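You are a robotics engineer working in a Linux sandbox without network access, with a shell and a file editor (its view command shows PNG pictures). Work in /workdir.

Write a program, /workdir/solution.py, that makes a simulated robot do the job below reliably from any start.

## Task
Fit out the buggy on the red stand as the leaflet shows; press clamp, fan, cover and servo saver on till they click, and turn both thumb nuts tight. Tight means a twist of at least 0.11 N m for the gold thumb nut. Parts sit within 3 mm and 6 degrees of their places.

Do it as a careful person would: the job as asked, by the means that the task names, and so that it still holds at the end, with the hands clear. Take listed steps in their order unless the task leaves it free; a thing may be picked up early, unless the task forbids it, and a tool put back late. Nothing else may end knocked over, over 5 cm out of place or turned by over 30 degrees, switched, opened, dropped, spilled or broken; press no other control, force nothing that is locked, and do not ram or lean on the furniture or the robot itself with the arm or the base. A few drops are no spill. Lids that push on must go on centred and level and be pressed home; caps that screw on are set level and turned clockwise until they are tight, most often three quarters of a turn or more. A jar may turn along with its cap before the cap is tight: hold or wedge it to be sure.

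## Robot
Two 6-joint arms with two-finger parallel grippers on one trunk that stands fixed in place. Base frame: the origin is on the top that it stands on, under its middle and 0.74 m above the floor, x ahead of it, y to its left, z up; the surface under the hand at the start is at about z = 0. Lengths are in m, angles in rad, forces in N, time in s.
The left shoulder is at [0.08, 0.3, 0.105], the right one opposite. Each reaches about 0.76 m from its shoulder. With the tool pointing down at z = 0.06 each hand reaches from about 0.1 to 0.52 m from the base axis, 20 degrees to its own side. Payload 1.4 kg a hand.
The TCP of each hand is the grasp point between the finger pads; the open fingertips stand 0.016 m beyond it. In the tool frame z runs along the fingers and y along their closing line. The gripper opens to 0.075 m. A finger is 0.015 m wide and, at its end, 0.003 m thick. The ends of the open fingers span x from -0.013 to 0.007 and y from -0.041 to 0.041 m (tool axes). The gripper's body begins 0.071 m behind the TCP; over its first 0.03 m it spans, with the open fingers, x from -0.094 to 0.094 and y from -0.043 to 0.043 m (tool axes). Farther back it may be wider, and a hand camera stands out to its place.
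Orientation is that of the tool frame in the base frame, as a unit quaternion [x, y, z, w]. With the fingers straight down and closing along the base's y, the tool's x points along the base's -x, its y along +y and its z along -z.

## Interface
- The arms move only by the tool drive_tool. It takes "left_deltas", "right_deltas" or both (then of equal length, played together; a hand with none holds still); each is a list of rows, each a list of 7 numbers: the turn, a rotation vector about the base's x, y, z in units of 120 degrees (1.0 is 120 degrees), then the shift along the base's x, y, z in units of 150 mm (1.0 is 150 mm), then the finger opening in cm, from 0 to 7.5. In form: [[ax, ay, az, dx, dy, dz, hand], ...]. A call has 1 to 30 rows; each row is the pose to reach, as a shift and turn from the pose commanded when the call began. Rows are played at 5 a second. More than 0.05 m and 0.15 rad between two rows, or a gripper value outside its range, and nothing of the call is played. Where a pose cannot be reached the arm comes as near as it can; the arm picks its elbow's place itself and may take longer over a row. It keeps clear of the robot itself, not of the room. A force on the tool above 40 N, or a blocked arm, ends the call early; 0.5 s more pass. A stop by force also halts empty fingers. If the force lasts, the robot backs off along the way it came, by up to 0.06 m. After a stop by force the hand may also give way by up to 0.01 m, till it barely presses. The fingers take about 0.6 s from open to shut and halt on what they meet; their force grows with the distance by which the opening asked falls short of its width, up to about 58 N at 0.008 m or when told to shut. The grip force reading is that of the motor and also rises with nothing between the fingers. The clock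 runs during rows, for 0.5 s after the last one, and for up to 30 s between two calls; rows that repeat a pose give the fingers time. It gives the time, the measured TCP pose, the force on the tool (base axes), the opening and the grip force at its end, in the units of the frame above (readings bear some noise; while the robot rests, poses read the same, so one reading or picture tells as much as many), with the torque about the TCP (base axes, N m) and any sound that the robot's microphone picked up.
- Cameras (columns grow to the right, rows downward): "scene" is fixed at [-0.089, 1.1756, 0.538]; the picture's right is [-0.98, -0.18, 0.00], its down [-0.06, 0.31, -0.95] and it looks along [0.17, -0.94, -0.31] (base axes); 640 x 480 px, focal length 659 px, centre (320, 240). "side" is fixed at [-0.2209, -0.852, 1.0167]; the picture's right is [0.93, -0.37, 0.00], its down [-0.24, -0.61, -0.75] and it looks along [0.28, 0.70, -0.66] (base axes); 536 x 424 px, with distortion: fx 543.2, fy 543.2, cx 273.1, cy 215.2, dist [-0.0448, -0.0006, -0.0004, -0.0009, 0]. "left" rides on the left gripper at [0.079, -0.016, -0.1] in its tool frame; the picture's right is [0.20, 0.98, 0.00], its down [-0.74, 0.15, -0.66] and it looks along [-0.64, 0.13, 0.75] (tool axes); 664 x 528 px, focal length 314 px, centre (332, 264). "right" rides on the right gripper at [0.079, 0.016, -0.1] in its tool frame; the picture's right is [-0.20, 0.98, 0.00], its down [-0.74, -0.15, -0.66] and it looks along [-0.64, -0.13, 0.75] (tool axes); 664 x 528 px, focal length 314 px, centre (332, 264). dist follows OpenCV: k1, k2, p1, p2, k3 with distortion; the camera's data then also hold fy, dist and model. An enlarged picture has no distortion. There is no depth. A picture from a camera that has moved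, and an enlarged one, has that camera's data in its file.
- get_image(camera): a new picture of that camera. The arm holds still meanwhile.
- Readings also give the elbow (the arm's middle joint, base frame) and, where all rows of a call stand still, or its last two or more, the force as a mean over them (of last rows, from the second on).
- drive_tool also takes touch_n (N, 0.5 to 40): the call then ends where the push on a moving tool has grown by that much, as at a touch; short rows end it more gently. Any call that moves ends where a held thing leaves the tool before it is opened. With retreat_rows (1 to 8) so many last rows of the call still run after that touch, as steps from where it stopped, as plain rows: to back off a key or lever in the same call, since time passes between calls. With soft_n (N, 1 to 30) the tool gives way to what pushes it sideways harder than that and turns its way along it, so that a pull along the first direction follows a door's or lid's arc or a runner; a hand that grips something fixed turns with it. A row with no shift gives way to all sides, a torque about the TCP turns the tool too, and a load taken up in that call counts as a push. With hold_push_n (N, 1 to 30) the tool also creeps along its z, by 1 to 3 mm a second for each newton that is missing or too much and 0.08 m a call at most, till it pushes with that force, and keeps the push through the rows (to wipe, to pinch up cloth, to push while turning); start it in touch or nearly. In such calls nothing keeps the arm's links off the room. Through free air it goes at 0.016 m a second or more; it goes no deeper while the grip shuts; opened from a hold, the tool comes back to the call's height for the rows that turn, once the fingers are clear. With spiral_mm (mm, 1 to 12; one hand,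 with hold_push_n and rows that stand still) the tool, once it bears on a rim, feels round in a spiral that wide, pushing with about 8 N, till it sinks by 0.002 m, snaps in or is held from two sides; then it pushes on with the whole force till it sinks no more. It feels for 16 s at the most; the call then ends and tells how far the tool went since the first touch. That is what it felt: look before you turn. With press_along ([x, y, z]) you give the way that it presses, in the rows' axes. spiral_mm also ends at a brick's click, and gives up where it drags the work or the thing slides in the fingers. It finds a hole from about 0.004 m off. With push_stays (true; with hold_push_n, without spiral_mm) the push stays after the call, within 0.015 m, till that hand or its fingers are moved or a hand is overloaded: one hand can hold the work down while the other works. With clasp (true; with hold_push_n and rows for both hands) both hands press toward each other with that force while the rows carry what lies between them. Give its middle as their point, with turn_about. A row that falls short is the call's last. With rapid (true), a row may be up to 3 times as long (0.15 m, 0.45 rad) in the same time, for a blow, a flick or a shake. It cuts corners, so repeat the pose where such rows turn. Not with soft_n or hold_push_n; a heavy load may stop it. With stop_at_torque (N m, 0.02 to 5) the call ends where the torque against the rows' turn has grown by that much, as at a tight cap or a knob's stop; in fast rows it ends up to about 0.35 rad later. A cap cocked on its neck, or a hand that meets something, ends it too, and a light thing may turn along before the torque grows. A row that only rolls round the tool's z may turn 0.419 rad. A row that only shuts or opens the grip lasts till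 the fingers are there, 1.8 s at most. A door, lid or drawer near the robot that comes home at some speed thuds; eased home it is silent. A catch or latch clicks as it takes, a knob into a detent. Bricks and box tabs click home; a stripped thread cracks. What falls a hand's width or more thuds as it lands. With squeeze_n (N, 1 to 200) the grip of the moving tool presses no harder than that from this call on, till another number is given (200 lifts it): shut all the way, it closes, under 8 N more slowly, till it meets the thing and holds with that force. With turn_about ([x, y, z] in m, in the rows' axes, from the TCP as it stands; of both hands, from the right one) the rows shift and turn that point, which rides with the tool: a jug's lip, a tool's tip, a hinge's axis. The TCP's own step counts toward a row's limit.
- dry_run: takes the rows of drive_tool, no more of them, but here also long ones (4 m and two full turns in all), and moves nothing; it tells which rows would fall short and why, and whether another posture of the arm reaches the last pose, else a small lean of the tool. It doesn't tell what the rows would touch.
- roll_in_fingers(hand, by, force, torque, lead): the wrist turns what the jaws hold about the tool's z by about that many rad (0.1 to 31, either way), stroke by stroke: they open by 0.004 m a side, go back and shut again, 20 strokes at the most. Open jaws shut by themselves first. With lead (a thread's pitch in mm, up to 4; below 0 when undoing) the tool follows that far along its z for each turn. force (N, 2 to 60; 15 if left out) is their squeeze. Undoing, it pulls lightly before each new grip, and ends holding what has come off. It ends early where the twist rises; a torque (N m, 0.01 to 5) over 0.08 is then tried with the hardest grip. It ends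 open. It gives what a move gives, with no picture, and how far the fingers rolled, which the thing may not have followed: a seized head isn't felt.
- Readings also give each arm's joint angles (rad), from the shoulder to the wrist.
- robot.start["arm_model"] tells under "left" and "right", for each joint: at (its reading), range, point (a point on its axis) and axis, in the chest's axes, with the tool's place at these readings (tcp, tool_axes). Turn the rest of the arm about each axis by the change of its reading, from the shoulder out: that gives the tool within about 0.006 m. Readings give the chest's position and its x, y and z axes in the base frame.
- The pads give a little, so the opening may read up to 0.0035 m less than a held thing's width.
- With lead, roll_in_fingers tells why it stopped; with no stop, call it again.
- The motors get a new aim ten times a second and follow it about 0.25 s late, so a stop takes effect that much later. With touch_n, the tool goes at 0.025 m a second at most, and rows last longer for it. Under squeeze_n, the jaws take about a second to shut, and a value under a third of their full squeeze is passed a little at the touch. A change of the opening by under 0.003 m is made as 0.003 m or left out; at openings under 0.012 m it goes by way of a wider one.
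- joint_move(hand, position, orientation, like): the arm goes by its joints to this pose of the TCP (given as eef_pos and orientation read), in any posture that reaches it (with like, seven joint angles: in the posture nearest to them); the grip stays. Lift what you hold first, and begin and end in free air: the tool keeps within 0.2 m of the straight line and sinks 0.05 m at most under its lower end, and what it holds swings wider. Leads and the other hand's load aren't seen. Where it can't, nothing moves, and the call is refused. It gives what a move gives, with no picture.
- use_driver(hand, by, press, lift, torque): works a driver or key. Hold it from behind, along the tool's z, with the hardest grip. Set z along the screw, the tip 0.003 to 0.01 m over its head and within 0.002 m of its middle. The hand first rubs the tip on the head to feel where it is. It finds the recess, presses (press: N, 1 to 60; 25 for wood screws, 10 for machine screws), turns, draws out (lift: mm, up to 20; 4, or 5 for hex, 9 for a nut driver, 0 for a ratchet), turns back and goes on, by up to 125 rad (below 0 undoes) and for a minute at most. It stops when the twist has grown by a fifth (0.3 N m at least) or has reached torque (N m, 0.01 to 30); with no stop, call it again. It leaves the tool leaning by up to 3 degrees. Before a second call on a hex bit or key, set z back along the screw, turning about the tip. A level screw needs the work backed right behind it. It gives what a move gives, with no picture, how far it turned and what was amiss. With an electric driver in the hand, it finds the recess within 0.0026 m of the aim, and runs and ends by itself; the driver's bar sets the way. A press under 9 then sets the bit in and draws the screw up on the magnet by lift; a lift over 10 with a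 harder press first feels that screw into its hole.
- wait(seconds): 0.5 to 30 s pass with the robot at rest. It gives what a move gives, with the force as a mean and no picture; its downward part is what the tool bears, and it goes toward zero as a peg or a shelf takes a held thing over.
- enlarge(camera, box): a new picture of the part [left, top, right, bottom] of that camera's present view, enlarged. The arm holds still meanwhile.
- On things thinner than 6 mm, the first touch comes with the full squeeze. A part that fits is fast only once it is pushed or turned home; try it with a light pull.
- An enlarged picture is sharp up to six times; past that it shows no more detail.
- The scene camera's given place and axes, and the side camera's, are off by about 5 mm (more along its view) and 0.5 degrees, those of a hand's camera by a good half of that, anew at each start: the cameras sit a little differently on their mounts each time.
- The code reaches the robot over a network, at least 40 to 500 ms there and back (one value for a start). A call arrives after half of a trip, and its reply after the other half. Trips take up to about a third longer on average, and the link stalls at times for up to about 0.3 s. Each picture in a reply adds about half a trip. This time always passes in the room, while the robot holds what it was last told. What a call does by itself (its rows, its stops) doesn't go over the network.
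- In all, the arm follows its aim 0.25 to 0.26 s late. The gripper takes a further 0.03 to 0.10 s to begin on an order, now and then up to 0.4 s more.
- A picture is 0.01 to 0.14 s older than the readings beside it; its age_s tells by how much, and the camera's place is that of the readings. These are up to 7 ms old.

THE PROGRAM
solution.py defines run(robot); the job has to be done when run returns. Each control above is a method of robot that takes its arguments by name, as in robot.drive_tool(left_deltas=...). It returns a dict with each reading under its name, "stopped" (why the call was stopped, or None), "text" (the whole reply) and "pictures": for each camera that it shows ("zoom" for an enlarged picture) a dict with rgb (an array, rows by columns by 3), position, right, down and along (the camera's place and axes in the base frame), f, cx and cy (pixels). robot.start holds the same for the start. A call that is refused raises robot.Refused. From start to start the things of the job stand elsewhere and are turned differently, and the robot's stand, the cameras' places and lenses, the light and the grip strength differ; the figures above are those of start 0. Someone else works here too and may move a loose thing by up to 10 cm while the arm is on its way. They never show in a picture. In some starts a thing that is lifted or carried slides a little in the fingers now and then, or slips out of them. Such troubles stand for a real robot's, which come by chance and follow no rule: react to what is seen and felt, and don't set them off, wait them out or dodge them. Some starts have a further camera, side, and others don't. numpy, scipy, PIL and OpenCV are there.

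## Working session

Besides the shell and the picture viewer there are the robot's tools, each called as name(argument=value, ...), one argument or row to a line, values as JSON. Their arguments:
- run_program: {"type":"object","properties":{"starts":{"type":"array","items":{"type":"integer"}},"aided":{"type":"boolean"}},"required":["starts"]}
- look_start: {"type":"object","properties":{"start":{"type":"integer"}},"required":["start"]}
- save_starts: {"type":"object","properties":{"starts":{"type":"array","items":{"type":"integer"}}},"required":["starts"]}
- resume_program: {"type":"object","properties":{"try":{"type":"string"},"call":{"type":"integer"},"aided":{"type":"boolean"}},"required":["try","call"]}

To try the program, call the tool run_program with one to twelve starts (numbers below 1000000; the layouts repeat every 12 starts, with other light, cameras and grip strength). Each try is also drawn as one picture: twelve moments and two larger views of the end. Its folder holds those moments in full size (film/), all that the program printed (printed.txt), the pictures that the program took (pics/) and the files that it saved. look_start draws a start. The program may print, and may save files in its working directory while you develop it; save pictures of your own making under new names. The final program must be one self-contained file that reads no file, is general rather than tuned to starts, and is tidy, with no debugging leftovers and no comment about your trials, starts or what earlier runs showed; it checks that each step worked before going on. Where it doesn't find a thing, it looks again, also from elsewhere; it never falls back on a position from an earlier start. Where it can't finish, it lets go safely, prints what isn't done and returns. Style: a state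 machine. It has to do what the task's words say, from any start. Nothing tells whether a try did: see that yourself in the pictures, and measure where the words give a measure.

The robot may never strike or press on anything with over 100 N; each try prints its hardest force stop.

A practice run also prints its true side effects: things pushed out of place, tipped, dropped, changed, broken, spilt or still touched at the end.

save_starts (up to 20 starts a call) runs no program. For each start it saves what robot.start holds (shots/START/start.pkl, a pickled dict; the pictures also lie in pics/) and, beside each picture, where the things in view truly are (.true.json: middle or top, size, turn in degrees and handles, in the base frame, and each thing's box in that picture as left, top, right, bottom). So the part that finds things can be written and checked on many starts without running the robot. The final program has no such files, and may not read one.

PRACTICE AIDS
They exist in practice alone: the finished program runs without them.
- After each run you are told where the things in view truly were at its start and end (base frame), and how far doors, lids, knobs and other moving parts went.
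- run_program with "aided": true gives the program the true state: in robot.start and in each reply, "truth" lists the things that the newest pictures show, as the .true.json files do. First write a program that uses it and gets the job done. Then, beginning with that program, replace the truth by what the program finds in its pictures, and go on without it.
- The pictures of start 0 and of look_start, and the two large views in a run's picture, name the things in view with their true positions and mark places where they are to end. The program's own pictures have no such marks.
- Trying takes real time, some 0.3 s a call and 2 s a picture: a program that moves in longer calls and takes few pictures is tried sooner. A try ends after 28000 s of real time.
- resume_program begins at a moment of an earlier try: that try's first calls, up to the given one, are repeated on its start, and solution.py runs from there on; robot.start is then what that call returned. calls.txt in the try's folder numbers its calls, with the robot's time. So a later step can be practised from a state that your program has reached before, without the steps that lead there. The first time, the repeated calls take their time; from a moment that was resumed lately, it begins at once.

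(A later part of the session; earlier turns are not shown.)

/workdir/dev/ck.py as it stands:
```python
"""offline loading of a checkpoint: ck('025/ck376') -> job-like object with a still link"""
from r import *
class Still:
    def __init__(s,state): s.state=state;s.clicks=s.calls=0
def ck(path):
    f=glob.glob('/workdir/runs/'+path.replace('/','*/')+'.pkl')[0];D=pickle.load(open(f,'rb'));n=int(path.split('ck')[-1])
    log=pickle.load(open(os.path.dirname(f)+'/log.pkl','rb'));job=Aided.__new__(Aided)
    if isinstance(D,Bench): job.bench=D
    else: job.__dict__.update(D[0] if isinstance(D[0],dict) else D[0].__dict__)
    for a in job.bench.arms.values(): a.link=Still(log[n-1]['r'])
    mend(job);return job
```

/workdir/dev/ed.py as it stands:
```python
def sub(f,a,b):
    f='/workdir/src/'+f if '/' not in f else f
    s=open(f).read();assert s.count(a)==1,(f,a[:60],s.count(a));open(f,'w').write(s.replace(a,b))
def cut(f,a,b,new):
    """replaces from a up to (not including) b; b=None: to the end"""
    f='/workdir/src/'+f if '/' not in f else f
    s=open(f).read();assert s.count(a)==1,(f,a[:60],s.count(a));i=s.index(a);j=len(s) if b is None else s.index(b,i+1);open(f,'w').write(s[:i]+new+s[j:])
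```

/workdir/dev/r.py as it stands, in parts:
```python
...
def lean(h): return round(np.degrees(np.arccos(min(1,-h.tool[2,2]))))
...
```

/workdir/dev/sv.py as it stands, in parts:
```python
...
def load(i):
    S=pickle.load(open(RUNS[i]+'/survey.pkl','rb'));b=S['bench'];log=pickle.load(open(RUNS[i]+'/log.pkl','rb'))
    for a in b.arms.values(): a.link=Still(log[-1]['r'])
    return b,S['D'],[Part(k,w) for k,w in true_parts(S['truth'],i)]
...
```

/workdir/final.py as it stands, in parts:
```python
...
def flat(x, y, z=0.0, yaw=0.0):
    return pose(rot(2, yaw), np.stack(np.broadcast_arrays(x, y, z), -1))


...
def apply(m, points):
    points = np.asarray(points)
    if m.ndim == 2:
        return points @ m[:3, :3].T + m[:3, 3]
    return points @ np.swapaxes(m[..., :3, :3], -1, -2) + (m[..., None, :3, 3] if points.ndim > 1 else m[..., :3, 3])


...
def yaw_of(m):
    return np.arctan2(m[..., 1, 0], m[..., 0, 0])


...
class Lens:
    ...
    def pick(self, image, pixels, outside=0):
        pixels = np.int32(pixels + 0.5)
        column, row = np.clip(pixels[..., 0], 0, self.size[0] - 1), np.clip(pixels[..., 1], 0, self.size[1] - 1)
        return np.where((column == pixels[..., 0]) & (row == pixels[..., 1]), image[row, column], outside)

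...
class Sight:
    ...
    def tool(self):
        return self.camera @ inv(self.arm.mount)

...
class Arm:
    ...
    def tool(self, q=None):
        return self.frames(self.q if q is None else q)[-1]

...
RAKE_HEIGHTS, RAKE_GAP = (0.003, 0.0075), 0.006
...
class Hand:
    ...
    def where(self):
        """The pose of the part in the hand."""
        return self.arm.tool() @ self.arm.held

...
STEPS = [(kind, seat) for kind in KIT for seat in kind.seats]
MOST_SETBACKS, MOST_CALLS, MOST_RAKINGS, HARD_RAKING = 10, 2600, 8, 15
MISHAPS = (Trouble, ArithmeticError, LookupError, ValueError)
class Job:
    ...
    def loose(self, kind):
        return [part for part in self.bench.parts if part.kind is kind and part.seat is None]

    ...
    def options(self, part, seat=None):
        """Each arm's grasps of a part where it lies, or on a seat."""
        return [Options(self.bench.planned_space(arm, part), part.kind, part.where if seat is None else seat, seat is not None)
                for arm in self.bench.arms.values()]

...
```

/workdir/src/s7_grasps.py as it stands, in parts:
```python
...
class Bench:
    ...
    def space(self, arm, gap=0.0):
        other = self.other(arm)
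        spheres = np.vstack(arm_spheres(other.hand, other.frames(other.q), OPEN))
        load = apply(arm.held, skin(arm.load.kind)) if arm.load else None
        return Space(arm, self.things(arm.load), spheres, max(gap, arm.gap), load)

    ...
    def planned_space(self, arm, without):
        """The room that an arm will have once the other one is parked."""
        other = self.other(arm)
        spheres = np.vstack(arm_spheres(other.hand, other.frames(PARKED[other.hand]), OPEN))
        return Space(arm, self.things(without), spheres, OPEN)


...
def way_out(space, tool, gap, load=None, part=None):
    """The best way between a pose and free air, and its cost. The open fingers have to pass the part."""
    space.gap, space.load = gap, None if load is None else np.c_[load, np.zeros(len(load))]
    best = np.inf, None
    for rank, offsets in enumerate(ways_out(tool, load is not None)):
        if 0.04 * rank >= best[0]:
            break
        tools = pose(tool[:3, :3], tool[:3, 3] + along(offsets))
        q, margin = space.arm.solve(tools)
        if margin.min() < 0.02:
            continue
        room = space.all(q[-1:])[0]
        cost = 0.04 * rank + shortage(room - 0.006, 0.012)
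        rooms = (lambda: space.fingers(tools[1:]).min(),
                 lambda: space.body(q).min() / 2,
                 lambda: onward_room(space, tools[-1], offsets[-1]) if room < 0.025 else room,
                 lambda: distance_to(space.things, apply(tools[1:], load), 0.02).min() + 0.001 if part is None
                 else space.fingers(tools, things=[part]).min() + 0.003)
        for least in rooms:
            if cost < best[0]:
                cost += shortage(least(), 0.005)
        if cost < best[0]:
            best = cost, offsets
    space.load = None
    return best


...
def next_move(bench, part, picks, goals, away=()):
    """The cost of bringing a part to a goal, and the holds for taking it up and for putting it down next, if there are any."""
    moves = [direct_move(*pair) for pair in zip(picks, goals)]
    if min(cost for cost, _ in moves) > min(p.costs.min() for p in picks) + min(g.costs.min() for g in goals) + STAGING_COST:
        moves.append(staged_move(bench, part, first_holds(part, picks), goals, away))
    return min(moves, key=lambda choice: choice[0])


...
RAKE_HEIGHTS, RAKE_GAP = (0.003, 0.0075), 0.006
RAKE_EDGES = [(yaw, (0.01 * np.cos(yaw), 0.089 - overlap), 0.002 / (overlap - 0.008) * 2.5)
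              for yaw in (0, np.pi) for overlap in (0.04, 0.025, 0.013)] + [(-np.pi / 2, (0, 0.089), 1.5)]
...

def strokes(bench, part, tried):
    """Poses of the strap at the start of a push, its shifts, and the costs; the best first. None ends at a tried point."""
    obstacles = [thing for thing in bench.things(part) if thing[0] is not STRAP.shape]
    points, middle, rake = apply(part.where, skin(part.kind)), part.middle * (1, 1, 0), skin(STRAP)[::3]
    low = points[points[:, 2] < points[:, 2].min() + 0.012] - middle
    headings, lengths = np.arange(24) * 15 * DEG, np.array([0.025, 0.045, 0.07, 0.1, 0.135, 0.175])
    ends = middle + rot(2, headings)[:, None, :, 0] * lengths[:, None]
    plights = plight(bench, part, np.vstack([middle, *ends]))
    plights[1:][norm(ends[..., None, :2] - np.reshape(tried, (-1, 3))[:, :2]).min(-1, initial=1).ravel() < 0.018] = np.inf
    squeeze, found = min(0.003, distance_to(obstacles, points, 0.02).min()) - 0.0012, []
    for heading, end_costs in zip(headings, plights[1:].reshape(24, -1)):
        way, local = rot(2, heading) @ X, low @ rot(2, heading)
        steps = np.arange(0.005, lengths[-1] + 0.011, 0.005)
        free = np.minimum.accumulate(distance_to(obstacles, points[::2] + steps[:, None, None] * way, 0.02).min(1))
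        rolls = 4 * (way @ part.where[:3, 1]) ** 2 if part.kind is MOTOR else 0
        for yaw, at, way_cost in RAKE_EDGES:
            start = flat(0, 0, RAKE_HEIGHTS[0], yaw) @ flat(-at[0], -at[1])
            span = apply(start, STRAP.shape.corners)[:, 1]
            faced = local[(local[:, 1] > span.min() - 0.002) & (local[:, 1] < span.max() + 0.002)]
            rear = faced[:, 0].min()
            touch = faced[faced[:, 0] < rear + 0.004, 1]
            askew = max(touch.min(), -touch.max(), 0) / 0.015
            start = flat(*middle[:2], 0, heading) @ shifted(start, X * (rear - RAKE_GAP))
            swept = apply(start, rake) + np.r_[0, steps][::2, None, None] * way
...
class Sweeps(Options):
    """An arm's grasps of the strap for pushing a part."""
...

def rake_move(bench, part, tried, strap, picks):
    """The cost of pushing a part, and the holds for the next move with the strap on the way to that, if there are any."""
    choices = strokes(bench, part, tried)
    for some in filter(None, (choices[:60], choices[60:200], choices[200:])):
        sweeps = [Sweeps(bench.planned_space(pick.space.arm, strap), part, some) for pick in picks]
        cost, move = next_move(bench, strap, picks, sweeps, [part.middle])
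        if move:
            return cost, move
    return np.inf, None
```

View /workdir/pics/a.png

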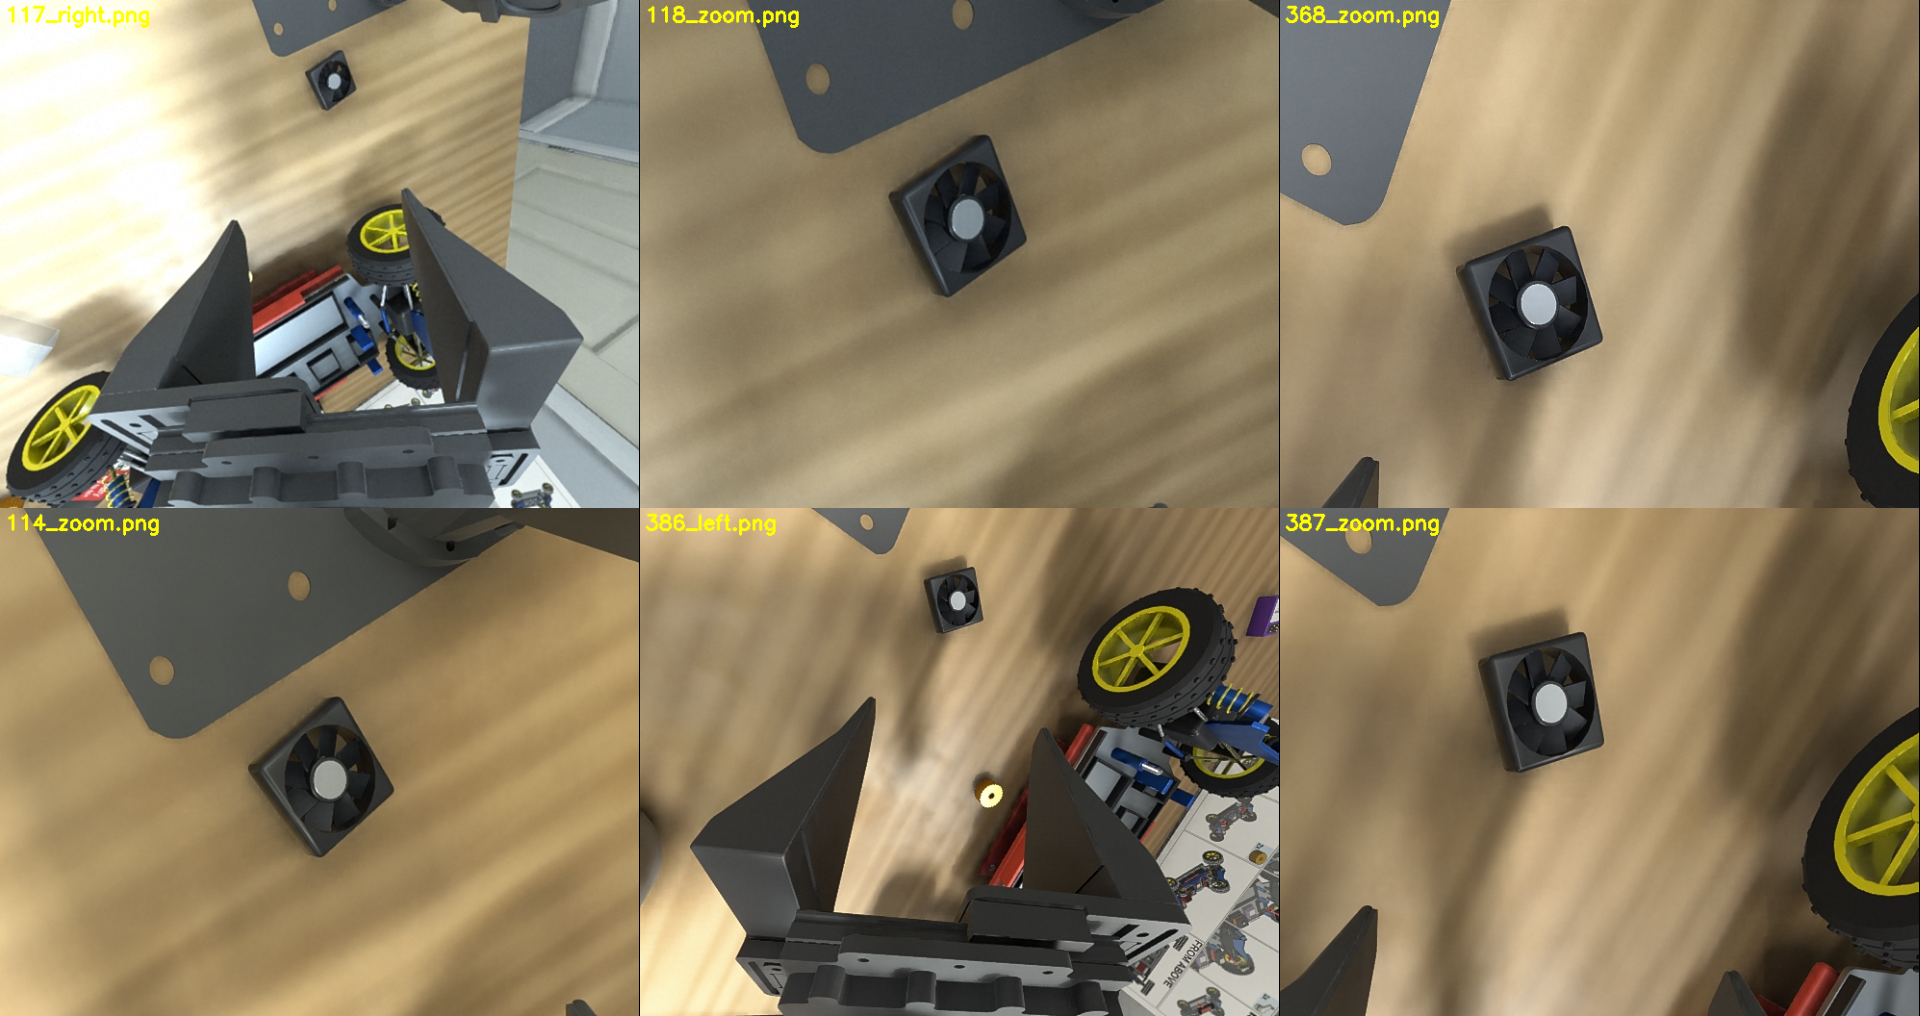

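```bash
cd /workdir && cat > /tmp/t.py <<'EOF'
import sys;sys.path.insert(0,'/workdir/dev')
from ck import *
for R,c,a,z in (('047_start92',286,296,311),('040_start56',303,312,330)):
    cks=sorted(int(f.split('ck')[-1][:-4]) for f in glob.glob(f'/workdir/runs/{R}/ck*.pkl'));b=ck(R+'/ck%d'%max(x for x in cks if x<=c)).bench;arm=b.arms['left']
    log=pickle.load(open(f'/workdir/runs/{R}/log.pkl','rb'));print(R)
    for e in log[a:z]:
        r=e['r']
        if e['name']=='drive_tool' and 'left_deltas' in e['args']:
            arm.link=Still(r);t=inv(arm.base)@arm.tool()
            T=[(x['name'][:9],x['centre'],x['yaw'],x.get('tilt')) for x in r.get('truth') or [] if 'strap' in x['name'] and 'size' in x]
            print(e['n'],(t[:3,3]*1000).round(),'x',t[:3,0].round(2),'F',r['left_force'],'cmd',(np.array(e['args']['left_deltas'][-1][3:6])*150).round(),r['stopped'],T)
EOF
python /tmp/t.py | cut -c1-200; grep -n "^RAKE_" -A2 src/s7_grasps.py; sed -n 325,340p runs/040_start56/out.txt | grep "raked\|MOVE" | cut -c1-170
```

```text
047_start92
299 [177. 325.  35.] x [-0.69 -0.72  0.13] F [4.9, 4.0, 0.3] cmd [-44. -47. -34.] None [('blue batt', [0.162, 0.312, 0.019], 47.0, 5)]
300 [177. 325.  31.] x [-0.68 -0.72  0.14] F [3.1, 2.3, 1.5] cmd [-3.  2. -5.] None [('blue batt', [0.162, 0.311, 0.016], 47.0, 4)]
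301 [177. 324.  32.] x [-0.69 -0.71  0.14] F [5.1, 2.1, 2.4] cmd [2. 1. 2.] None [('blue batt', [0.162, 0.311, 0.016], 47.0, 5)]
302 [176. 324.  29.] x [-0.68 -0.71  0.15] F [5.0, 1.8, 2.8] cmd [-5. -2. -3.] None [('blue batt', [0.162, 0.311, 0.014], 47.0, 4)]
303 [176. 324.  29.] x [-0.69 -0.71  0.14] F [5.8, 2.6, 3.8] cmd [-1. -0.  1.] None [('blue batt', [0.162, 0.31, 0.014], 47.0, 5)]
304 [177. 323.  27.] x [-0.69 -0.71  0.14] F [5.0, 3.4, 4.7] cmd [-4. -2. -2.] None [('blue batt', [0.163, 0.31, 0.012], 47.0, 4)]
305 [176. 324.  26.] x [-0.69 -0.71  0.13] F [6.5, 3.9, 2.7] cmd [1. 1. 1.] None [('blue batt', [0.163, 0.31, 0.011], 47.0, 3)]
306 [177. 324.  24.] x [-0.69 -0.71  0.14] F [4.4, 1.7, -0.2] cmd [ 1.  1. -0.] None [('blue batt', [0.163, 0.31, 0.009], 47.0, 2)]
307 [180. 311.  22.] x [-0.7  -0.69  0.16] F [1.5, 0.1, -1.6] cmd [ 13. -14.   0.] None [('blue batt', [0.165, 0.298, 0.008], 45.0, 1)]
308 [182. 298.  24.] x [-0.7  -0.69  0.19] F [0.6, 0.9, -1.3] cmd [ 11. -11.  -0.] None [('blue batt', [0.165, 0.285, 0.009], 45.0, 2)]
309 [184. 282.  25.] x [-0.7  -0.68  0.23] F [-1.7, 0.0, -0.9] cmd [ 12. -11.  -0.] None [('blue batt', [0.166, 0.268, 0.011], 44.0, 3)]
310 [191. 357.  64.] x [-0.69 -0.68  0.24] F [0.1, 0.6, -1.5] cmd [ 9. 78. 41.] None [('blue batt', [0.173, 0.342, 0.051], 44.0, 4)]
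311 [ 119. -114.   69.] x [-0.96  0.16  0.22] F [-1.5, 5.9, -1.2] cmd [ -73. -463.   -1.] None [('blue batt', [0.096, -0.114, 0.053], -9.0, 2)]
040_start56
313 [338. 307. 144.] x [-0.76  0.65  0.01] F [0.9, -0.3, 1.7] cmd [215. 439.  64.] None [('blue batt', [0.325, 0.317, 0.122], 134.0, 27)]
314 [224. 383.  68.] x [-0.64 -0.64  0.42] F [0.2, -1.3, 1.1] cmd [-108.   66.  -68.] None [('blue batt', [0.203, 0.365, 0.052], -135.0, 0)]
317 [181. 329.  34.] x [-0.67 -0.67  0.32] F [6.6, 5.6, 4.3] cmd [-63. -63. -31.] None [('blue batt', [0.163, 0.313, 0.015], -134.0, 6)]
318 [181. 329.  31.] x [-0.67 -0.67  0.33] F [7.0, 3.5, 5.1] cmd [-6.  1. -3.] None [('blue batt', [0.163, 0.312, 0.013], -134.0, 4)]
319 [181. 329.  31.] x [-0.67 -0.67  0.33] F [6.8, 5.2, 5.7] cmd [ 0.  0. -0.] None [('blue batt', [0.163, 0.312, 0.012], -134.0, 4)]
320 [181. 329.  32.] x [-0.67 -0.67  0.32] F [8.0, 3.8, 5.3] cmd [-3. -1.  1.] None [('blue batt', [0.163, 0.312, 0.013], -134.0, 4)]
321 [180. 328.  26.] x [-0.67 -0.67  0.33] F [8.5, 5.9, 5.7] cmd [-6. -3. -2.] None [('blue batt', [0.163, 0.312, 0.009], -134.0, 2)]
322 [180. 329.  26.] x [-0.67 -0.67  0.31] F [9.0, 5.0, 3.8] cmd [-1. -0.  1.] None [('blue batt', [0.163, 0.312, 0.009], -134.0, 2)]
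323 [180. 328.  24.] x [-0.67 -0.67  0.32] F [7.9, 3.9, 12.7] cmd [-4. -2. -2.] None [('blue batt', [0.163, 0.312, 0.007], -134.0, 1)]
324 [179. 328.  24.] x [-0.67 -0.67  0.32] F [8.3, 5.4, 11.4] cmd [-2. -1. -0.] None [('blue batt', [0.163, 0.312, 0.007], -134.0, 1)]
325 [183. 317.  24.] x [-0.67 -0.66  0.34] F [4.7, 5.3, 7.9] cmd [ 15. -12.   1.] None [('blue batt', [0.164, 0.302, 0.007], -135.0, 0)]
326 [185. 302.  24.] x [-0.66 -0.65  0.37] F [2.7, 4.2, 5.3] cmd [ 11. -10.  -1.] None [('blue batt', [0.165, 0.286, 0.007], -135.0, 0)]
327 [186. 284.  25.] x [-0.64 -0.64  0.42] F [0.6, 1.8, 2.3] cmd [ 11. -10.  -1.] None [('blue batt', [0.165, 0.268, 0.008], -135.0, 1)]
328 [208. 375.  61.] x [-0.63 -0.62  0.47] F [-0.6, 0.0, -0.2] cmd [32. 98. 40.] None [('blue batt', [0.187, 0.357, 0.047], -135.0, 4)]
329 [337.   5. 299.] x [0.52 0.75 0.4 ] F [1.2, -0.3, 1.3] cmd [ 128. -367.  223.] None [('blue batt', [0.354, 0.008, 0.29], 39.0, 41)]
330 [ 114. -131.   65.] x [ 0.91 -0.16  0.4 ] F [-0.5, 0.0, 1.5] cmd [-218. -130. -237.] None [('blue batt', [0.128, -0.134, 0.046], -10.0, 2)]
470:RAKE_HEIGHTS, RAKE_GAP = (0.003, 0.0075), 0.006
471:RAKE_EDGES = [(yaw, (0.01 * np.cos(yaw), 0.089 - overlap), 0.002 / (overlap - 0.008) * 2.5)
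472-              for yaw in (0, np.pi) for overlap in (0.04, 0.025, 0.013)] + [(-np.pi / 2, (0, 0.089), 1.5)]
473-
303 1462s MOVE strap left 1.45 24.0 > 6.3 24.0 [-179.6 207.8 7.5] [36.1 -36.1 0] tip [0 13.0 8.2] w 11.5
325 1510s raked [12.0 -12.0 0] [12.3 10.5 -9.6 2.73 -2.73 -0.01] [4.7 5.3 7.9]
326 1511s raked [24.0 -24.0 0] [0.77 7.1 -8.8 1.96 -0.78 -0.35] [2.7 4.2 5.3]
327 1513s raked [36.1 -36.1 0] [-10.8 1.22 -7.4 0.68 1.72 -0.6] [0.6 1.8 2.3]
```

```bash
cd /workdir && sed -n 466,474p src/s7_grasps.py && python - <<'EOF'
import sys;sys.path.insert(0,'/workdir/dev')
from ed import *
sub('s7_grasps.py','''(0, 0.089), 1.5)]
''','''(0, 0.089), 1.5)]
PLOUGH_EDGES = [(yaw - sweep * DEG * np.cos(yaw), (0.01 * np.cos(yaw), 0.089 - overlap), 0.015 / overlap)
                for yaw in (0, np.pi) for sweep in (30, 45) for overlap in (0.014, 0.009, 0.005)]
RAKE_SIDES = np.vstack([np.linspace((x, -0.089, 0), (x, 0.089, 0), 90) for x in np.linspace(-0.01, 0.01, 7)])
''')
sub('s7_grasps.py','def strokes(bench, part, tried):','def strokes(bench, part, tried, edges):')
cut('s7_grasps.py','        for yaw, at, way_cost in RAKE_EDGES:','            askew =','''        for yaw, at, way_cost in edges:
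            start = flat(0, 0, RAKE_HEIGHTS[0], yaw) @ flat(-at[0], -at[1])
            apartness = local[:, None] - apply(start, RAKE_SIDES)
            gaps = np.where(np.abs(apartness[..., 1]) < 0.002, apartness[..., 0], np.inf).min(1)
            rear = gaps.min()
            touch = local[gaps < rear + 0.004, 1]
''')
cut('s7_grasps.py','def rake_move(',None,'''def rake_move(bench, part, tried, strap, picks):
    """The cost of pushing a part, and the holds for the next move with the strap on the way to that, if there are any.

    A part that lies along a wall is ploughed off it with the strap held aslant.
    """
    for edges in (RAKE_EDGES, PLOUGH_EDGES):
        choices = strokes(bench, part, tried, edges)
        for some in filter(None, (choices[:60], choices[60:200], choices[200:])):
            sweeps = [Sweeps(bench.planned_space(pick.space.arm, strap), part, some) for pick in picks]
            cost, move = next_move(bench, strap, picks, sweeps, [part.middle])
            if move:
                return cost, move
    return np.inf, None
''')
EOF
sed -i 's/apartness/offsets/g' src/s7_grasps.py; cat > /tmp/t.py <<'EOF'
import sys;sys.path.insert(0,'/workdir/dev')
from ck import *
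for R in ('047_start92','040_start56'):
    cks=sorted(int(f.split('ck')[-1][:-4]) for f in glob.glob(f'/workdir/runs/{R}/ck*.pkl'));j=ck(R+'/ck%d'%max(x for x in cks if x<=(286 if '92' in R else 303)));b=j.bench
    fan=j.loose(FAN)[0];st=j.loose(STRAP)[0];print(fan.middle*1000,apply(inv(b.arms['left'].base),fan.middle)*1000)
    for E in (RAKE_EDGES,PLOUGH_EDGES):
        t=time.time();S=strokes(b,fan,[],E);print(len(S),round(time.time()-t,1),[((s[0][:3,3]*1000).round().tolist(),round(yaw_of(s[0])/DEG),(s[1][:2]*1000).round().tolist(),round(s[2],1)) for s in S[:4]])
    t=time.time();c,m=rake_move(b,fan,[],st,j.options(st));print(c,time.time()-t)
    if m: g=m[1];print(type(g).__name__,g.arm.hand,g.where[:3,3]*1000,yaw_of(g.where)/DEG,getattr(g,'shift',0)*1000,lean(g))
EOF
python /tmp/t.py | sed 's/np.float64//g'
```

```text
# ----------------------------------------------------------------------------------------------------------------------
# Raking: a part that the fingers cannot get at is pushed into the open with the edge or the end of the strap
# ----------------------------------------------------------------------------------------------------------------------
RAKE_HEIGHTS, RAKE_GAP = (0.003, 0.0075), 0.006
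RAKE_EDGES = [(yaw, (0.01 * np.cos(yaw), 0.089 - overlap), 0.002 / (overlap - 0.008) * 2.5)
              for yaw in (0, np.pi) for overlap in (0.04, 0.025, 0.013)] + [(-np.pi / 2, (0, 0.089), 1.5)]


[-199.8987  138.0588    5.575 ] [125.0734 235.2431   6.9285]
36 2.7 [([-135.0, 188.0, 3.0], 105, [27.0, -102.0], (2.4)), ([-124.0, 169.0, 3.0], 90, [-0.0, -76.0], (2.7)), ([-135.0, 188.0, 3.0], 105, [20.0, -73.0], (2.7)), ([-200.0, 248.0, 3.0], 180, [-0.0, -106.0], (2.9))]
75 1.1 [([-140.0, 210.0, 3.0], 120, [-0.0, -106.0], (2.4)), ([-154.0, 226.0, 3.0], 135, [-0.0, -106.0], (2.5)), ([-140.0, 210.0, 3.0], 120, [-0.0, -141.0], (2.7)), ([-154.0, 226.0, 3.0], 135, [-0.0, -141.0], (2.8))]
17.741607518279245 1.081360101699829
Sweep left [-170.7189  246.9589    3.    ] -14.999999999999995 [ -8.0234 -29.9437   0.    ] 24
[-200.1535  137.8259    5.575 ] [125.0203 234.7093   7.2557]
36 1.0 [([-135.0, 187.0, 3.0], 105, [27.0, -102.0], (2.4)), ([-124.0, 169.0, 3.0], 90, [-0.0, -76.0], (2.7)), ([-135.0, 187.0, 3.0], 105, [20.0, -73.0], (2.7)), ([-200.0, 248.0, 3.0], 180, [-0.0, -106.0], (2.9))]
75 1.0 [([-140.0, 209.0, 3.0], 120, [-0.0, -106.0], (2.4)), ([-154.0, 226.0, 3.0], 135, [-0.0, -106.0], (2.5)), ([-140.0, 209.0, 3.0], 120, [-0.0, -141.0], (2.7)), ([-154.0, 226.0, 3.0], 135, [-0.0, -141.0], (2.8))]
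17.799080411306143 1.3650102615356445
Sweep left [-170.9752  246.7209    3.    ] -14.999999999999995 [ -8.0234 -29.9437   0.    ] 24
```

```bash
cd /workdir && python - <<'EOF'
import sys;sys.path.insert(0,'/workdir/dev')
from ed import *
cut('s7_grasps.py','''    for edges in (RAKE_EDGES, PLOUGH_EDGES):''',None,'''    best = np.inf, None
    for edges in (RAKE_EDGES, PLOUGH_EDGES):
        choices = strokes(bench, part, tried, edges) if best[0] > 11 else []
        for some in filter(None, (choices[:60], choices[60:200], choices[200:])):
            sweeps = [Sweeps(bench.planned_space(pick.space.arm, strap), part, some) for pick in picks]
            cost, move = next_move(bench, strap, picks, sweeps, [part.middle])
            if move:
                best = min(best, (cost, move), key=lambda choice: choice[0])
                break
    return best
''')
EOF
python /tmp/t.py | sed 's/np.float64//g' | grep -v "^[0-9]* [0-9.]* \["; python dev/g6.py "[8]" | sed -E 's/\[ +/[/g; s/\. +/ /g; s/\.\]/]/g' | cut -c1-120
```

```text
[-199.8987  138.0588    5.575 ] [125.0734 235.2431   6.9285]
7.296652880927776 3.581463098526001
Sweep left [-172.2608  237.0848    3.    ] -30.000000000000043 [ 19.6702 -73.4104   0.    ] 12
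[-200.1535  137.8259    5.575 ] [125.0203 234.7093   7.2557]
7.2702148326221465 3.4390885829925537
Sweep left [-153.1099  224.0079    3.    ] -45.00000000000006 [ 13.1998 -49.2622   0.    ] 24
layout 8
  rake motor [117 -157] strap r 0.2/12>10.4/12 z 3 by [30 8] 8s
  move motor r 2.6/29>2.0/29 [-171 -57] 4s
  move clamp r 2.0/30>2.4/41 [-276 15] 7s
  rake fan [-201 138] strap l 0.3/12>6.7/12 z 3 by [-0 -51] 3s
  move servo l 0.0/6>0.0/6 [150 40] 3s
  move pack r 1.0/6>0.0/6 [-225 -10] 5s
  move thumb n r 0.0/0>0.0/0 [-100 -235] 5s
```

```bash
cd /workdir && python - <<'EOF'
import sys;sys.path.insert(0,'/workdir/dev')
from ed import *
sub('s7_grasps.py','if best[0] > 11 else','if best[0] > HARD_RAKING else')
sub('s7_grasps.py','RAKE_HEIGHTS, RAKE_GAP = (0.003, 0.0075), 0.006','RAKE_HEIGHTS, RAKE_GAP, HARD_RAKING = (0.003, 0.0075), 0.006, 15')
sub('s11_job.py','MOST_SETBACKS, MOST_CALLS, MOST_RAKINGS, HARD_RAKING = 10, 2600, 8, 15','MOST_SETBACKS, MOST_CALLS, MOST_RAKINGS = 10, 2600, 8')
EOF
python dev/build.py final.py; dev/both.sh g6.py "[4,8]" "[10,2]" | cut -c1-120; rm -rf bak/src_048; cp -r src bak/src_048
```

```text
unused global FAN
unused global COVER
unused global _
undefined set()
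3219 lines; longer than 130: []
layout 4
  move motor r 0.4/12>0.2/12 [-145 -35] 6s
  move clamp r 0.2/6>0.0/6 [175 -185] 4s
  move clamp l 2.2/42>1.4/29 [-250 90] 7s
  move servo r 0.2/12>0.2/12 [-150 -35] 10s
  move receive l 0.2/0>0.1/0 [-250 -160] 9s
  move strap r 0.0/0>0.1/0 [-300 65] 4s
  rake speed c [-132 168] strap l 0.7/24>3.2/24 z 3 by [-38 -66] 2s
  move cover l 1.4/18>0.6/18 [150 15] 6s
  move strap l 0.0/0>0.2/0 [150 40] 7s
  rake pack [-51 -181] strap r 0.5/12>4.7/12 z 3 by [-76 0] 3s
  rake pack [-121 -181] strap r 0.5/12>5.9/12 z 3 by [-30 -8] 13s
  move thumb n r 0.0/0>0.0/0 [-150 15] 23s
  rake thumb n [-76 122] strap l 0.2/0>6.8/0 z 3 by [-49 13] 9s
layout 8
  rake motor [117 -157] strap r 0.2/12>10.4/12 z 3 by [30 8] 9s
  move motor r 2.6/29>2.0/29 [-171 -57] 5s
  move clamp r 2.0/30>2.4/41 [-276 15] 7s
  rake fan [-201 138] strap l 0.3/12>6.7/12 z 3 by [-0 -51] 3s
  move servo l 0.0/6>0.0/6 [150 40] 4s
  move pack r 1.0/6>0.0/6 [-225 -10] 5s
  move thumb n r 0.0/0>0.0/0 [-100 -235] 4s
layout 10
  move clamp r 1.8/6>1.7/6 [125 -235] 4s
  move clamp r 1.6/36>1.5/35 [-224 -160] 5s
  move speed c l 4.5/24>1.3/24 [150 -60] 4s
  move strap r 0.3/12>0.4/12 [-175 -110] 10s
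  rake servo [-124 189] strap l 2.8/24>5.3/24 z 3 by [-27 -102] 11s
  move servo s r 0.2/6>0.0/6 [-150 -2] 3s
  move pack r 1.0/0>0.6/0 [-225 -160] 7s
layout 2
  move clamp r 0.9/0>0.0/0 [100 -235] 5s
  move clamp r 1.6/36>2.7/35 [150 -134] 6s
  move speed c l 1.2/0>0.6/0 [175 165] 6s
  move strap r 0.0/0>0.0/0 [-275 -185] 8s
  rake fan [26 144] strap l 0.7/24>10.7/24 z 3 by [27 15] 13s
  rake fan [48 157] strap l 1.4/24>10.0/24 z 3 by [-27 15] 11s
  rake fan [26 169] strap l 0.3/12>7.2/12 z 3 by [27 15] 7s
  seat fan l 6.0/0>0.2/0
  rake cover [92 87] strap l 0.2/12>3.8/12 z 3 by [36 -36] 7s
  move servo l 0.0/0>0.0/0 [150 40] 2s
  rake pack [-21 -167] strap r 0.8/12>7.1/12 z 3 by [-141 0] 7s
  move pack r 3.1/12>0.6/12 [175 -210] 10s
```

run_program(
  starts=[99,100,101,102,103,104,105,106,107,108,109,110],
  aided=true,
)

```text
start 99: the program ran to its end; ended at 2249 s after 1084 calls; force stops 0; side effects: none; picture: runs/048_start99/film.png
truly, at the start (base frame, m): silver buggy motor middle [0.49, 0.076, 0.018], turned -179.0 degrees; orange speed controller middle [0.362, 0.163, 0.012], turned -133.0 degrees; purple receiver middle [0.412, 0.23, 0.008], turned -97.0 degrees; red banded servo middle [0.209, 0.221, 0.021], turned -179.0 degrees; long stick pack middle [0.348, -0.134, 0.012], turned 48.0 degrees; blue battery strap middle [0.199, -0.113, 0.007], turned 98.0 degrees; red finned motor clamp middle [0.606, -0.146, 0.013], turned 64.0 degrees; black cooling fan middle [0.482, 0.179, 0.006], turned -144.0 degrees; clear receiver cover middle [0.111, 0.157, 0.01], turned 55.0 degrees; white servo saver middle [0.146, 0.067, 0.006], turned 165.0 degrees; gold thumb nut middle [0.423, 0.015, 0.006], turned 0.0 degrees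; gold thumb nut middle [0.463, -0.11, 0.006], turned -52.0 degrees; boxed shocks middle [0.342, -0.32, 0.011], turned -90.0 degrees; club address label middle [0.5, -0.358, 0.075], turned -90.0 degrees; front right buggy wheel middle [0.407, 0.175, 0.062], turned to -0.0 degrees (shut 0.0, open 360.0); boxed bearings middle [0.392, -0.398, 0.012], turned -90.0 degrees
truly, at the end (base frame, m): silver buggy motor middle [0.353, -0.024, 0.063], turned 0.0 degrees; orange speed controller middle [0.352, 0.027, 0.055], turned -90.0 degrees; purple receiver middle [0.352, 0.075, 0.051], turned -90.0 degrees; red banded servo middle [0.352, 0.12, 0.064], turned -90.0 degrees; long stick pack middle [0.282, 0.045, 0.055], turned -90.0 degrees; blue battery strap middle [0.284, 0.044, 0.074], turned -90.0 degrees; red finned motor clamp middle [0.35, -0.024, 0.077], turned -90.0 degrees; black cooling fan middle [0.352, 0.027, 0.069], turned 180.0 degrees; clear receiver cover middle [0.352, 0.075, 0.053], turned 90.0 degrees; white servo saver middle [0.342, 0.128, 0.086], turned -91.0 degrees; gold thumb nut middle [0.284, -0.036, 0.076], turned -104.0 degrees; gold thumb nut middle [0.284, 0.124, 0.076], turned 140.0 degrees; brown spares carton left bottom flap middle [0.25, -0.535, 0.008], turned to 0.0 degrees (shut 90.0, open 0.0); boxed servo middle [0.242, -0.398, 0.013], turned -90.0 degrees; brown spares carton left wall middle [0.332, -0.535, 0.008], turned to 2.0 degrees (shut 90.0, open 0.0); boxed pinions middle [0.325, -0.398, 0.01], turned -90.0 degrees
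truly, parts that move: front right buggy wheel turns from 0 (shut) to 360 (open) degrees: -0 at the start, -0 to -0 on the way, -0 at the end; front left buggy wheel turns from 0 (shut) to 360 (open) degrees: -0 at the start, -0 to 0.6 on the way, 0.6 at the end; rear right buggy wheel turns from 0 (shut) to 360 (open) degrees: -0 at the start, -0 to -0 on the way, -0 at the end; rear left buggy wheel turns from 0 (shut) to 360 (open) degrees: -0 at the start, -0 to -0 on the way, -0 at the end; brown spares carton left bottom flap turns from 90 (shut) to 0 (open) degrees: 0 at the start, 0 to 0 on the way, 0 at the end; brown spares carton left wall turns from 90 (shut) to 0 (open) degrees: 2 at the start, 2 to 2 on the way, 2 at the end; brown spares carton front bottom flap turns from 90 (shut) to 0 (open) degrees: 0 at the start, 0 to 0 on the way, 0 at the end; brown spares carton back bottom flap turns from 90 (shut) to 0 (open) degrees: 0 at the start, 0 to 0 on the way, 0 at the end
  454 s: the motor is fitted
  574 s: the clamp is fitted
  981 s: the speed controller is fitted
 1034 s: the fan is fitted
 1083 s: the receiver is fitted
 1134 s: the cover is fitted
 1238 s: the servo is fitted
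 1289 s: the servo saver is fitted
 1492 s: the pack is fitted
 1538 s: the strap is fitted
 1927 s: the thumb nut is fitted
 2243 s: the thumb nut is fitted
 2249 s: 12 of 12 parts are fitted

start 100: the program ran to its end; ended at 2536 s after 1151 calls; force stops 0; side effects: none; picture: runs/048_start100/film.png
truly, at the start (base frame, m): silver buggy motor middle [0.417, -0.024, 0.018], turned -165.0 degrees; orange speed controller middle [0.138, 0.213, 0.012], turned -74.0 degrees; purple receiver middle [0.193, 0.297, 0.008], turned 110.0 degrees; red banded servo middle [0.112, 0.112, 0.021], turned 19.0 degrees; long stick pack middle [0.219, -0.136, 0.012], turned -152.0 degrees; blue battery strap middle [0.308, -0.226, 0.007], turned 2.0 degrees; red finned motor clamp middle [0.377, -0.158, 0.013], turned -132.0 degrees; black cooling fan middle [0.424, 0.037, 0.006], turned 70.0 degrees; clear receiver cover middle [0.295, 0.213, 0.01], turned -12.0 degrees; white servo saver middle [0.342, 0.301, 0.006], turned 34.0 degrees; gold thumb nut middle [0.11, -0.102, 0.006], turned 74.0 degrees; club address label middle [0.45, -0.358, 0.075], turned -90.0 degrees; label feeder middle [0.476, -0.358, 0.038], turned -90.0 degrees; front right buggy wheel middle [0.357, 0.175, 0.062], turned to -0.0 degrees (shut 0.0, open 360.0); boxed shocks middle [0.292, -0.32, 0.011], turned -90.0 degrees; boxed bearings middle [0.342, -0.398, 0.012], turned -90.0 degrees
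truly, at the end (base frame, m): silver buggy motor middle [0.303, -0.023, 0.066], turned 0.0 degrees; orange speed controller middle [0.138, 0.213, 0.012], turned -74.0 degrees; purple receiver middle [0.193, 0.297, 0.008], turned 110.0 degrees; red banded servo middle [0.112, 0.112, 0.021], turned 19.0 degrees; long stick pack middle [0.219, -0.136, 0.012], turned -152.0 degrees; blue battery strap middle [0.308, -0.226, 0.007], turned 2.0 degrees; red finned motor clamp middle [0.377, -0.158, 0.013], turned -132.0 degrees; black cooling fan middle [0.468, -0.191, 0.006], turned 20.0 degrees; clear receiver cover middle [0.119, 0.011, 0.01], turned -70.0 degrees; white servo saver middle [0.342, 0.301, 0.006], turned 34.0 degrees; gold thumb nut middle [0.194, 0.167, 0.006], turned -55.0 degrees; gold thumb nut middle [0.11, -0.102, 0.006], turned 74.0 degrees; rear left buggy wheel middle [0.183, -0.085, 0.062], turned to 0.0 degrees (shut 0.0, open 360.0); boxed motor middle [0.195, -0.32, 0.02], turned -90.0 degrees; rear right buggy wheel middle [0.357, -0.085, 0.062], turned to 0.0 degrees (shut 0.0, open 360.0); boxed shocks middle [0.292, -0.32, 0.011], turned -90.0 degrees
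truly, parts that move: front right buggy wheel turns from 0 (shut) to 360 (open) degrees: -0 at the start, -0 to -0 on the way, 0 at the end; front left buggy wheel turns from 0 (shut) to 360 (open) degrees: -0 at the start, -0 to -0 on the way, 0 at the end; brown spares carton left bottom flap turns from 90 (shut) to 0 (open) degrees: 0 at the start, 0 to 0 on the way, 0 at the end; rear right buggy wheel turns from 0 (shut) to 360 (open) degrees: -0 at the start, -0 to -0 on the way, 0 at the end; rear left buggy wheel turns from 0 (shut) to 360 (open) degrees: -0 at the start, -0 to -0 on the way, 0 at the end; brown spares carton left wall turns from 90 (shut) to 0 (open) degrees: 2 at the start, 2 to 2 on the way, 2 at the end; brown spares carton front bottom flap turns from 90 (shut) to 0 (open) degrees: 0 at the start, 0 to 0 on the way, 0 at the end
  427 s: setback, as the motor does not go into its place
  505 s: setback, as the motor has not gone home
  534 s: setback, as the motor catches on something
  669 s: setback, as the motor lies another way round
 1469 s: setback, as there is no way to take the motor
 1924 s: setback, as the motor is not where it was

start 101: the program ran to its end; ended at 2029 s after 1022 calls; force stops 0; side effects: none; picture: runs/048_start101/film.png
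truly, at the start (base frame, m): silver buggy motor middle [0.143, 0.093, 0.018], turned -133.0 degrees; orange speed controller middle [0.126, 0.421, 0.012], turned 117.0 degrees; purple receiver middle [0.438, 0.422, 0.008], turned 106.0 degrees; red banded servo middle [0.359, 0.453, 0.021], turned 141.0 degrees; long stick pack middle [0.368, 0.073, 0.012], turned -10.0 degrees; blue battery strap middle [0.327, -0.099, 0.007], turned 2.0 degrees; red finned motor clamp middle [0.405, -0.01, 0.013], turned 121.0 degrees; black cooling fan middle [0.138, 0.229, 0.006], turned 86.0 degrees; clear receiver cover middle [0.191, 0.328, 0.01], turned 161.0 degrees; white servo saver middle [0.375, 0.396, 0.006], turned 6.0 degrees; gold thumb nut middle [0.317, 0.323, 0.006], turned -103.0 degrees; gold thumb nut middle [0.419, 0.306, 0.006], turned 128.0 degrees; front right buggy wheel middle [0.407, 0.325, 0.062], turned to -0.0 degrees (shut 0.0, open 360.0); boxed bearings middle [0.392, -0.248, 0.012], turned -90.0 degrees; buggy chassis middle [0.32, 0.204, 0.076], turned -90.0 degrees; club address label middle [0.5, -0.208, 0.075], turned -90.0 degrees
truly, at the end (base frame, m): silver buggy motor middle [0.354, 0.127, 0.063], turned 0.0 degrees; orange speed controller middle [0.352, 0.178, 0.055], turned -90.0 degrees; purple receiver middle [0.352, 0.227, 0.051], turned -90.0 degrees; red banded servo middle [0.352, 0.271, 0.064], turned -90.0 degrees; long stick pack middle [0.283, 0.195, 0.055], turned -90.0 degrees; blue battery strap middle [0.284, 0.196, 0.074], turned 89.0 degrees; red finned motor clamp middle [0.35, 0.127, 0.077], turned -90.0 degrees; black cooling fan middle [0.352, 0.178, 0.069], turned -180.0 degrees; clear receiver cover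 middle [0.352, 0.226, 0.053], turned -90.0 degrees; white servo saver middle [0.342, 0.279, 0.086], turned -91.0 degrees; gold thumb nut middle [0.284, 0.275, 0.076], turned -114.0 degrees; gold thumb nut middle [0.284, 0.115, 0.076], turned -7.0 degrees; front left buggy wheel middle [0.234, 0.326, 0.062], turned to -0.0 degrees (shut 0.0, open 360.0); brown spares carton back bottom flap middle [0.246, -0.555, 0.011], turned to 0.0 degrees (shut 90.0, open 0.0); brown spares carton back wall middle [0.332, -0.555, 0.011], turned to 178.0 degrees (shut 90.0, open 0.0); front right buggy wheel middle [0.408, 0.325, 0.062], turned to -0.0 degrees (shut 0.0, open 360.0)
truly, parts that move: front right buggy wheel turns from 0 (shut) to 360 (open) degrees: -0 at the start, -0 to -0 on the way, -0 at the end; front left buggy wheel turns from 0 (shut) to 360 (open) degrees: -0 at the start, -0 to -0 on the way, -0 at the end; rear right buggy wheel turns from 0 (shut) to 360 (open) degrees: -0 at the start, -0 to -0 on the way, -0 at the end; rear left buggy wheel turns from 0 (shut) to 360 (open) degrees: -0 at the start, -0 to -0 on the way, -0 at the end; brown spares carton back bottom flap turns from 90 (shut) to 0 (open) degrees: 0 at the start, 0 to 0 on the way, 0 at the end; brown spares carton back wall turns from 90 (shut) to 0 (open) degrees: 178 at the start, 178 to 178 on the way, 178 at the end; brown spares carton left bottom flap turns from 90 (shut) to 0 (open) degrees: 0 at the start, 0 to 0 on the way, 0 at the end; brown spares carton front bottom flap turns from 90 (shut) to 0 (open) degrees: 0 at the start, 0 to 0 on the way, 0 at the end
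  392 s: setback, as the motor does not go into its place
  456 s: the motor is fitted
  574 s: the clamp is fitted
  682 s: the speed controller is fitted
  728 s: the fan is fitted
  783 s: the receiver is fitted
  913 s: setback, as the left arm stopped: stopped in row 7 (left hand): the held thing left the tool; the commanded pose is now the measured one
  967 s: the cover is fitted
 1052 s: the servo is fitted
 1104 s: the servo saver is fitted
 1254 s: the pack is fitted
 1496 s: the strap is fitted
 1762 s: the thumb nut is fitted
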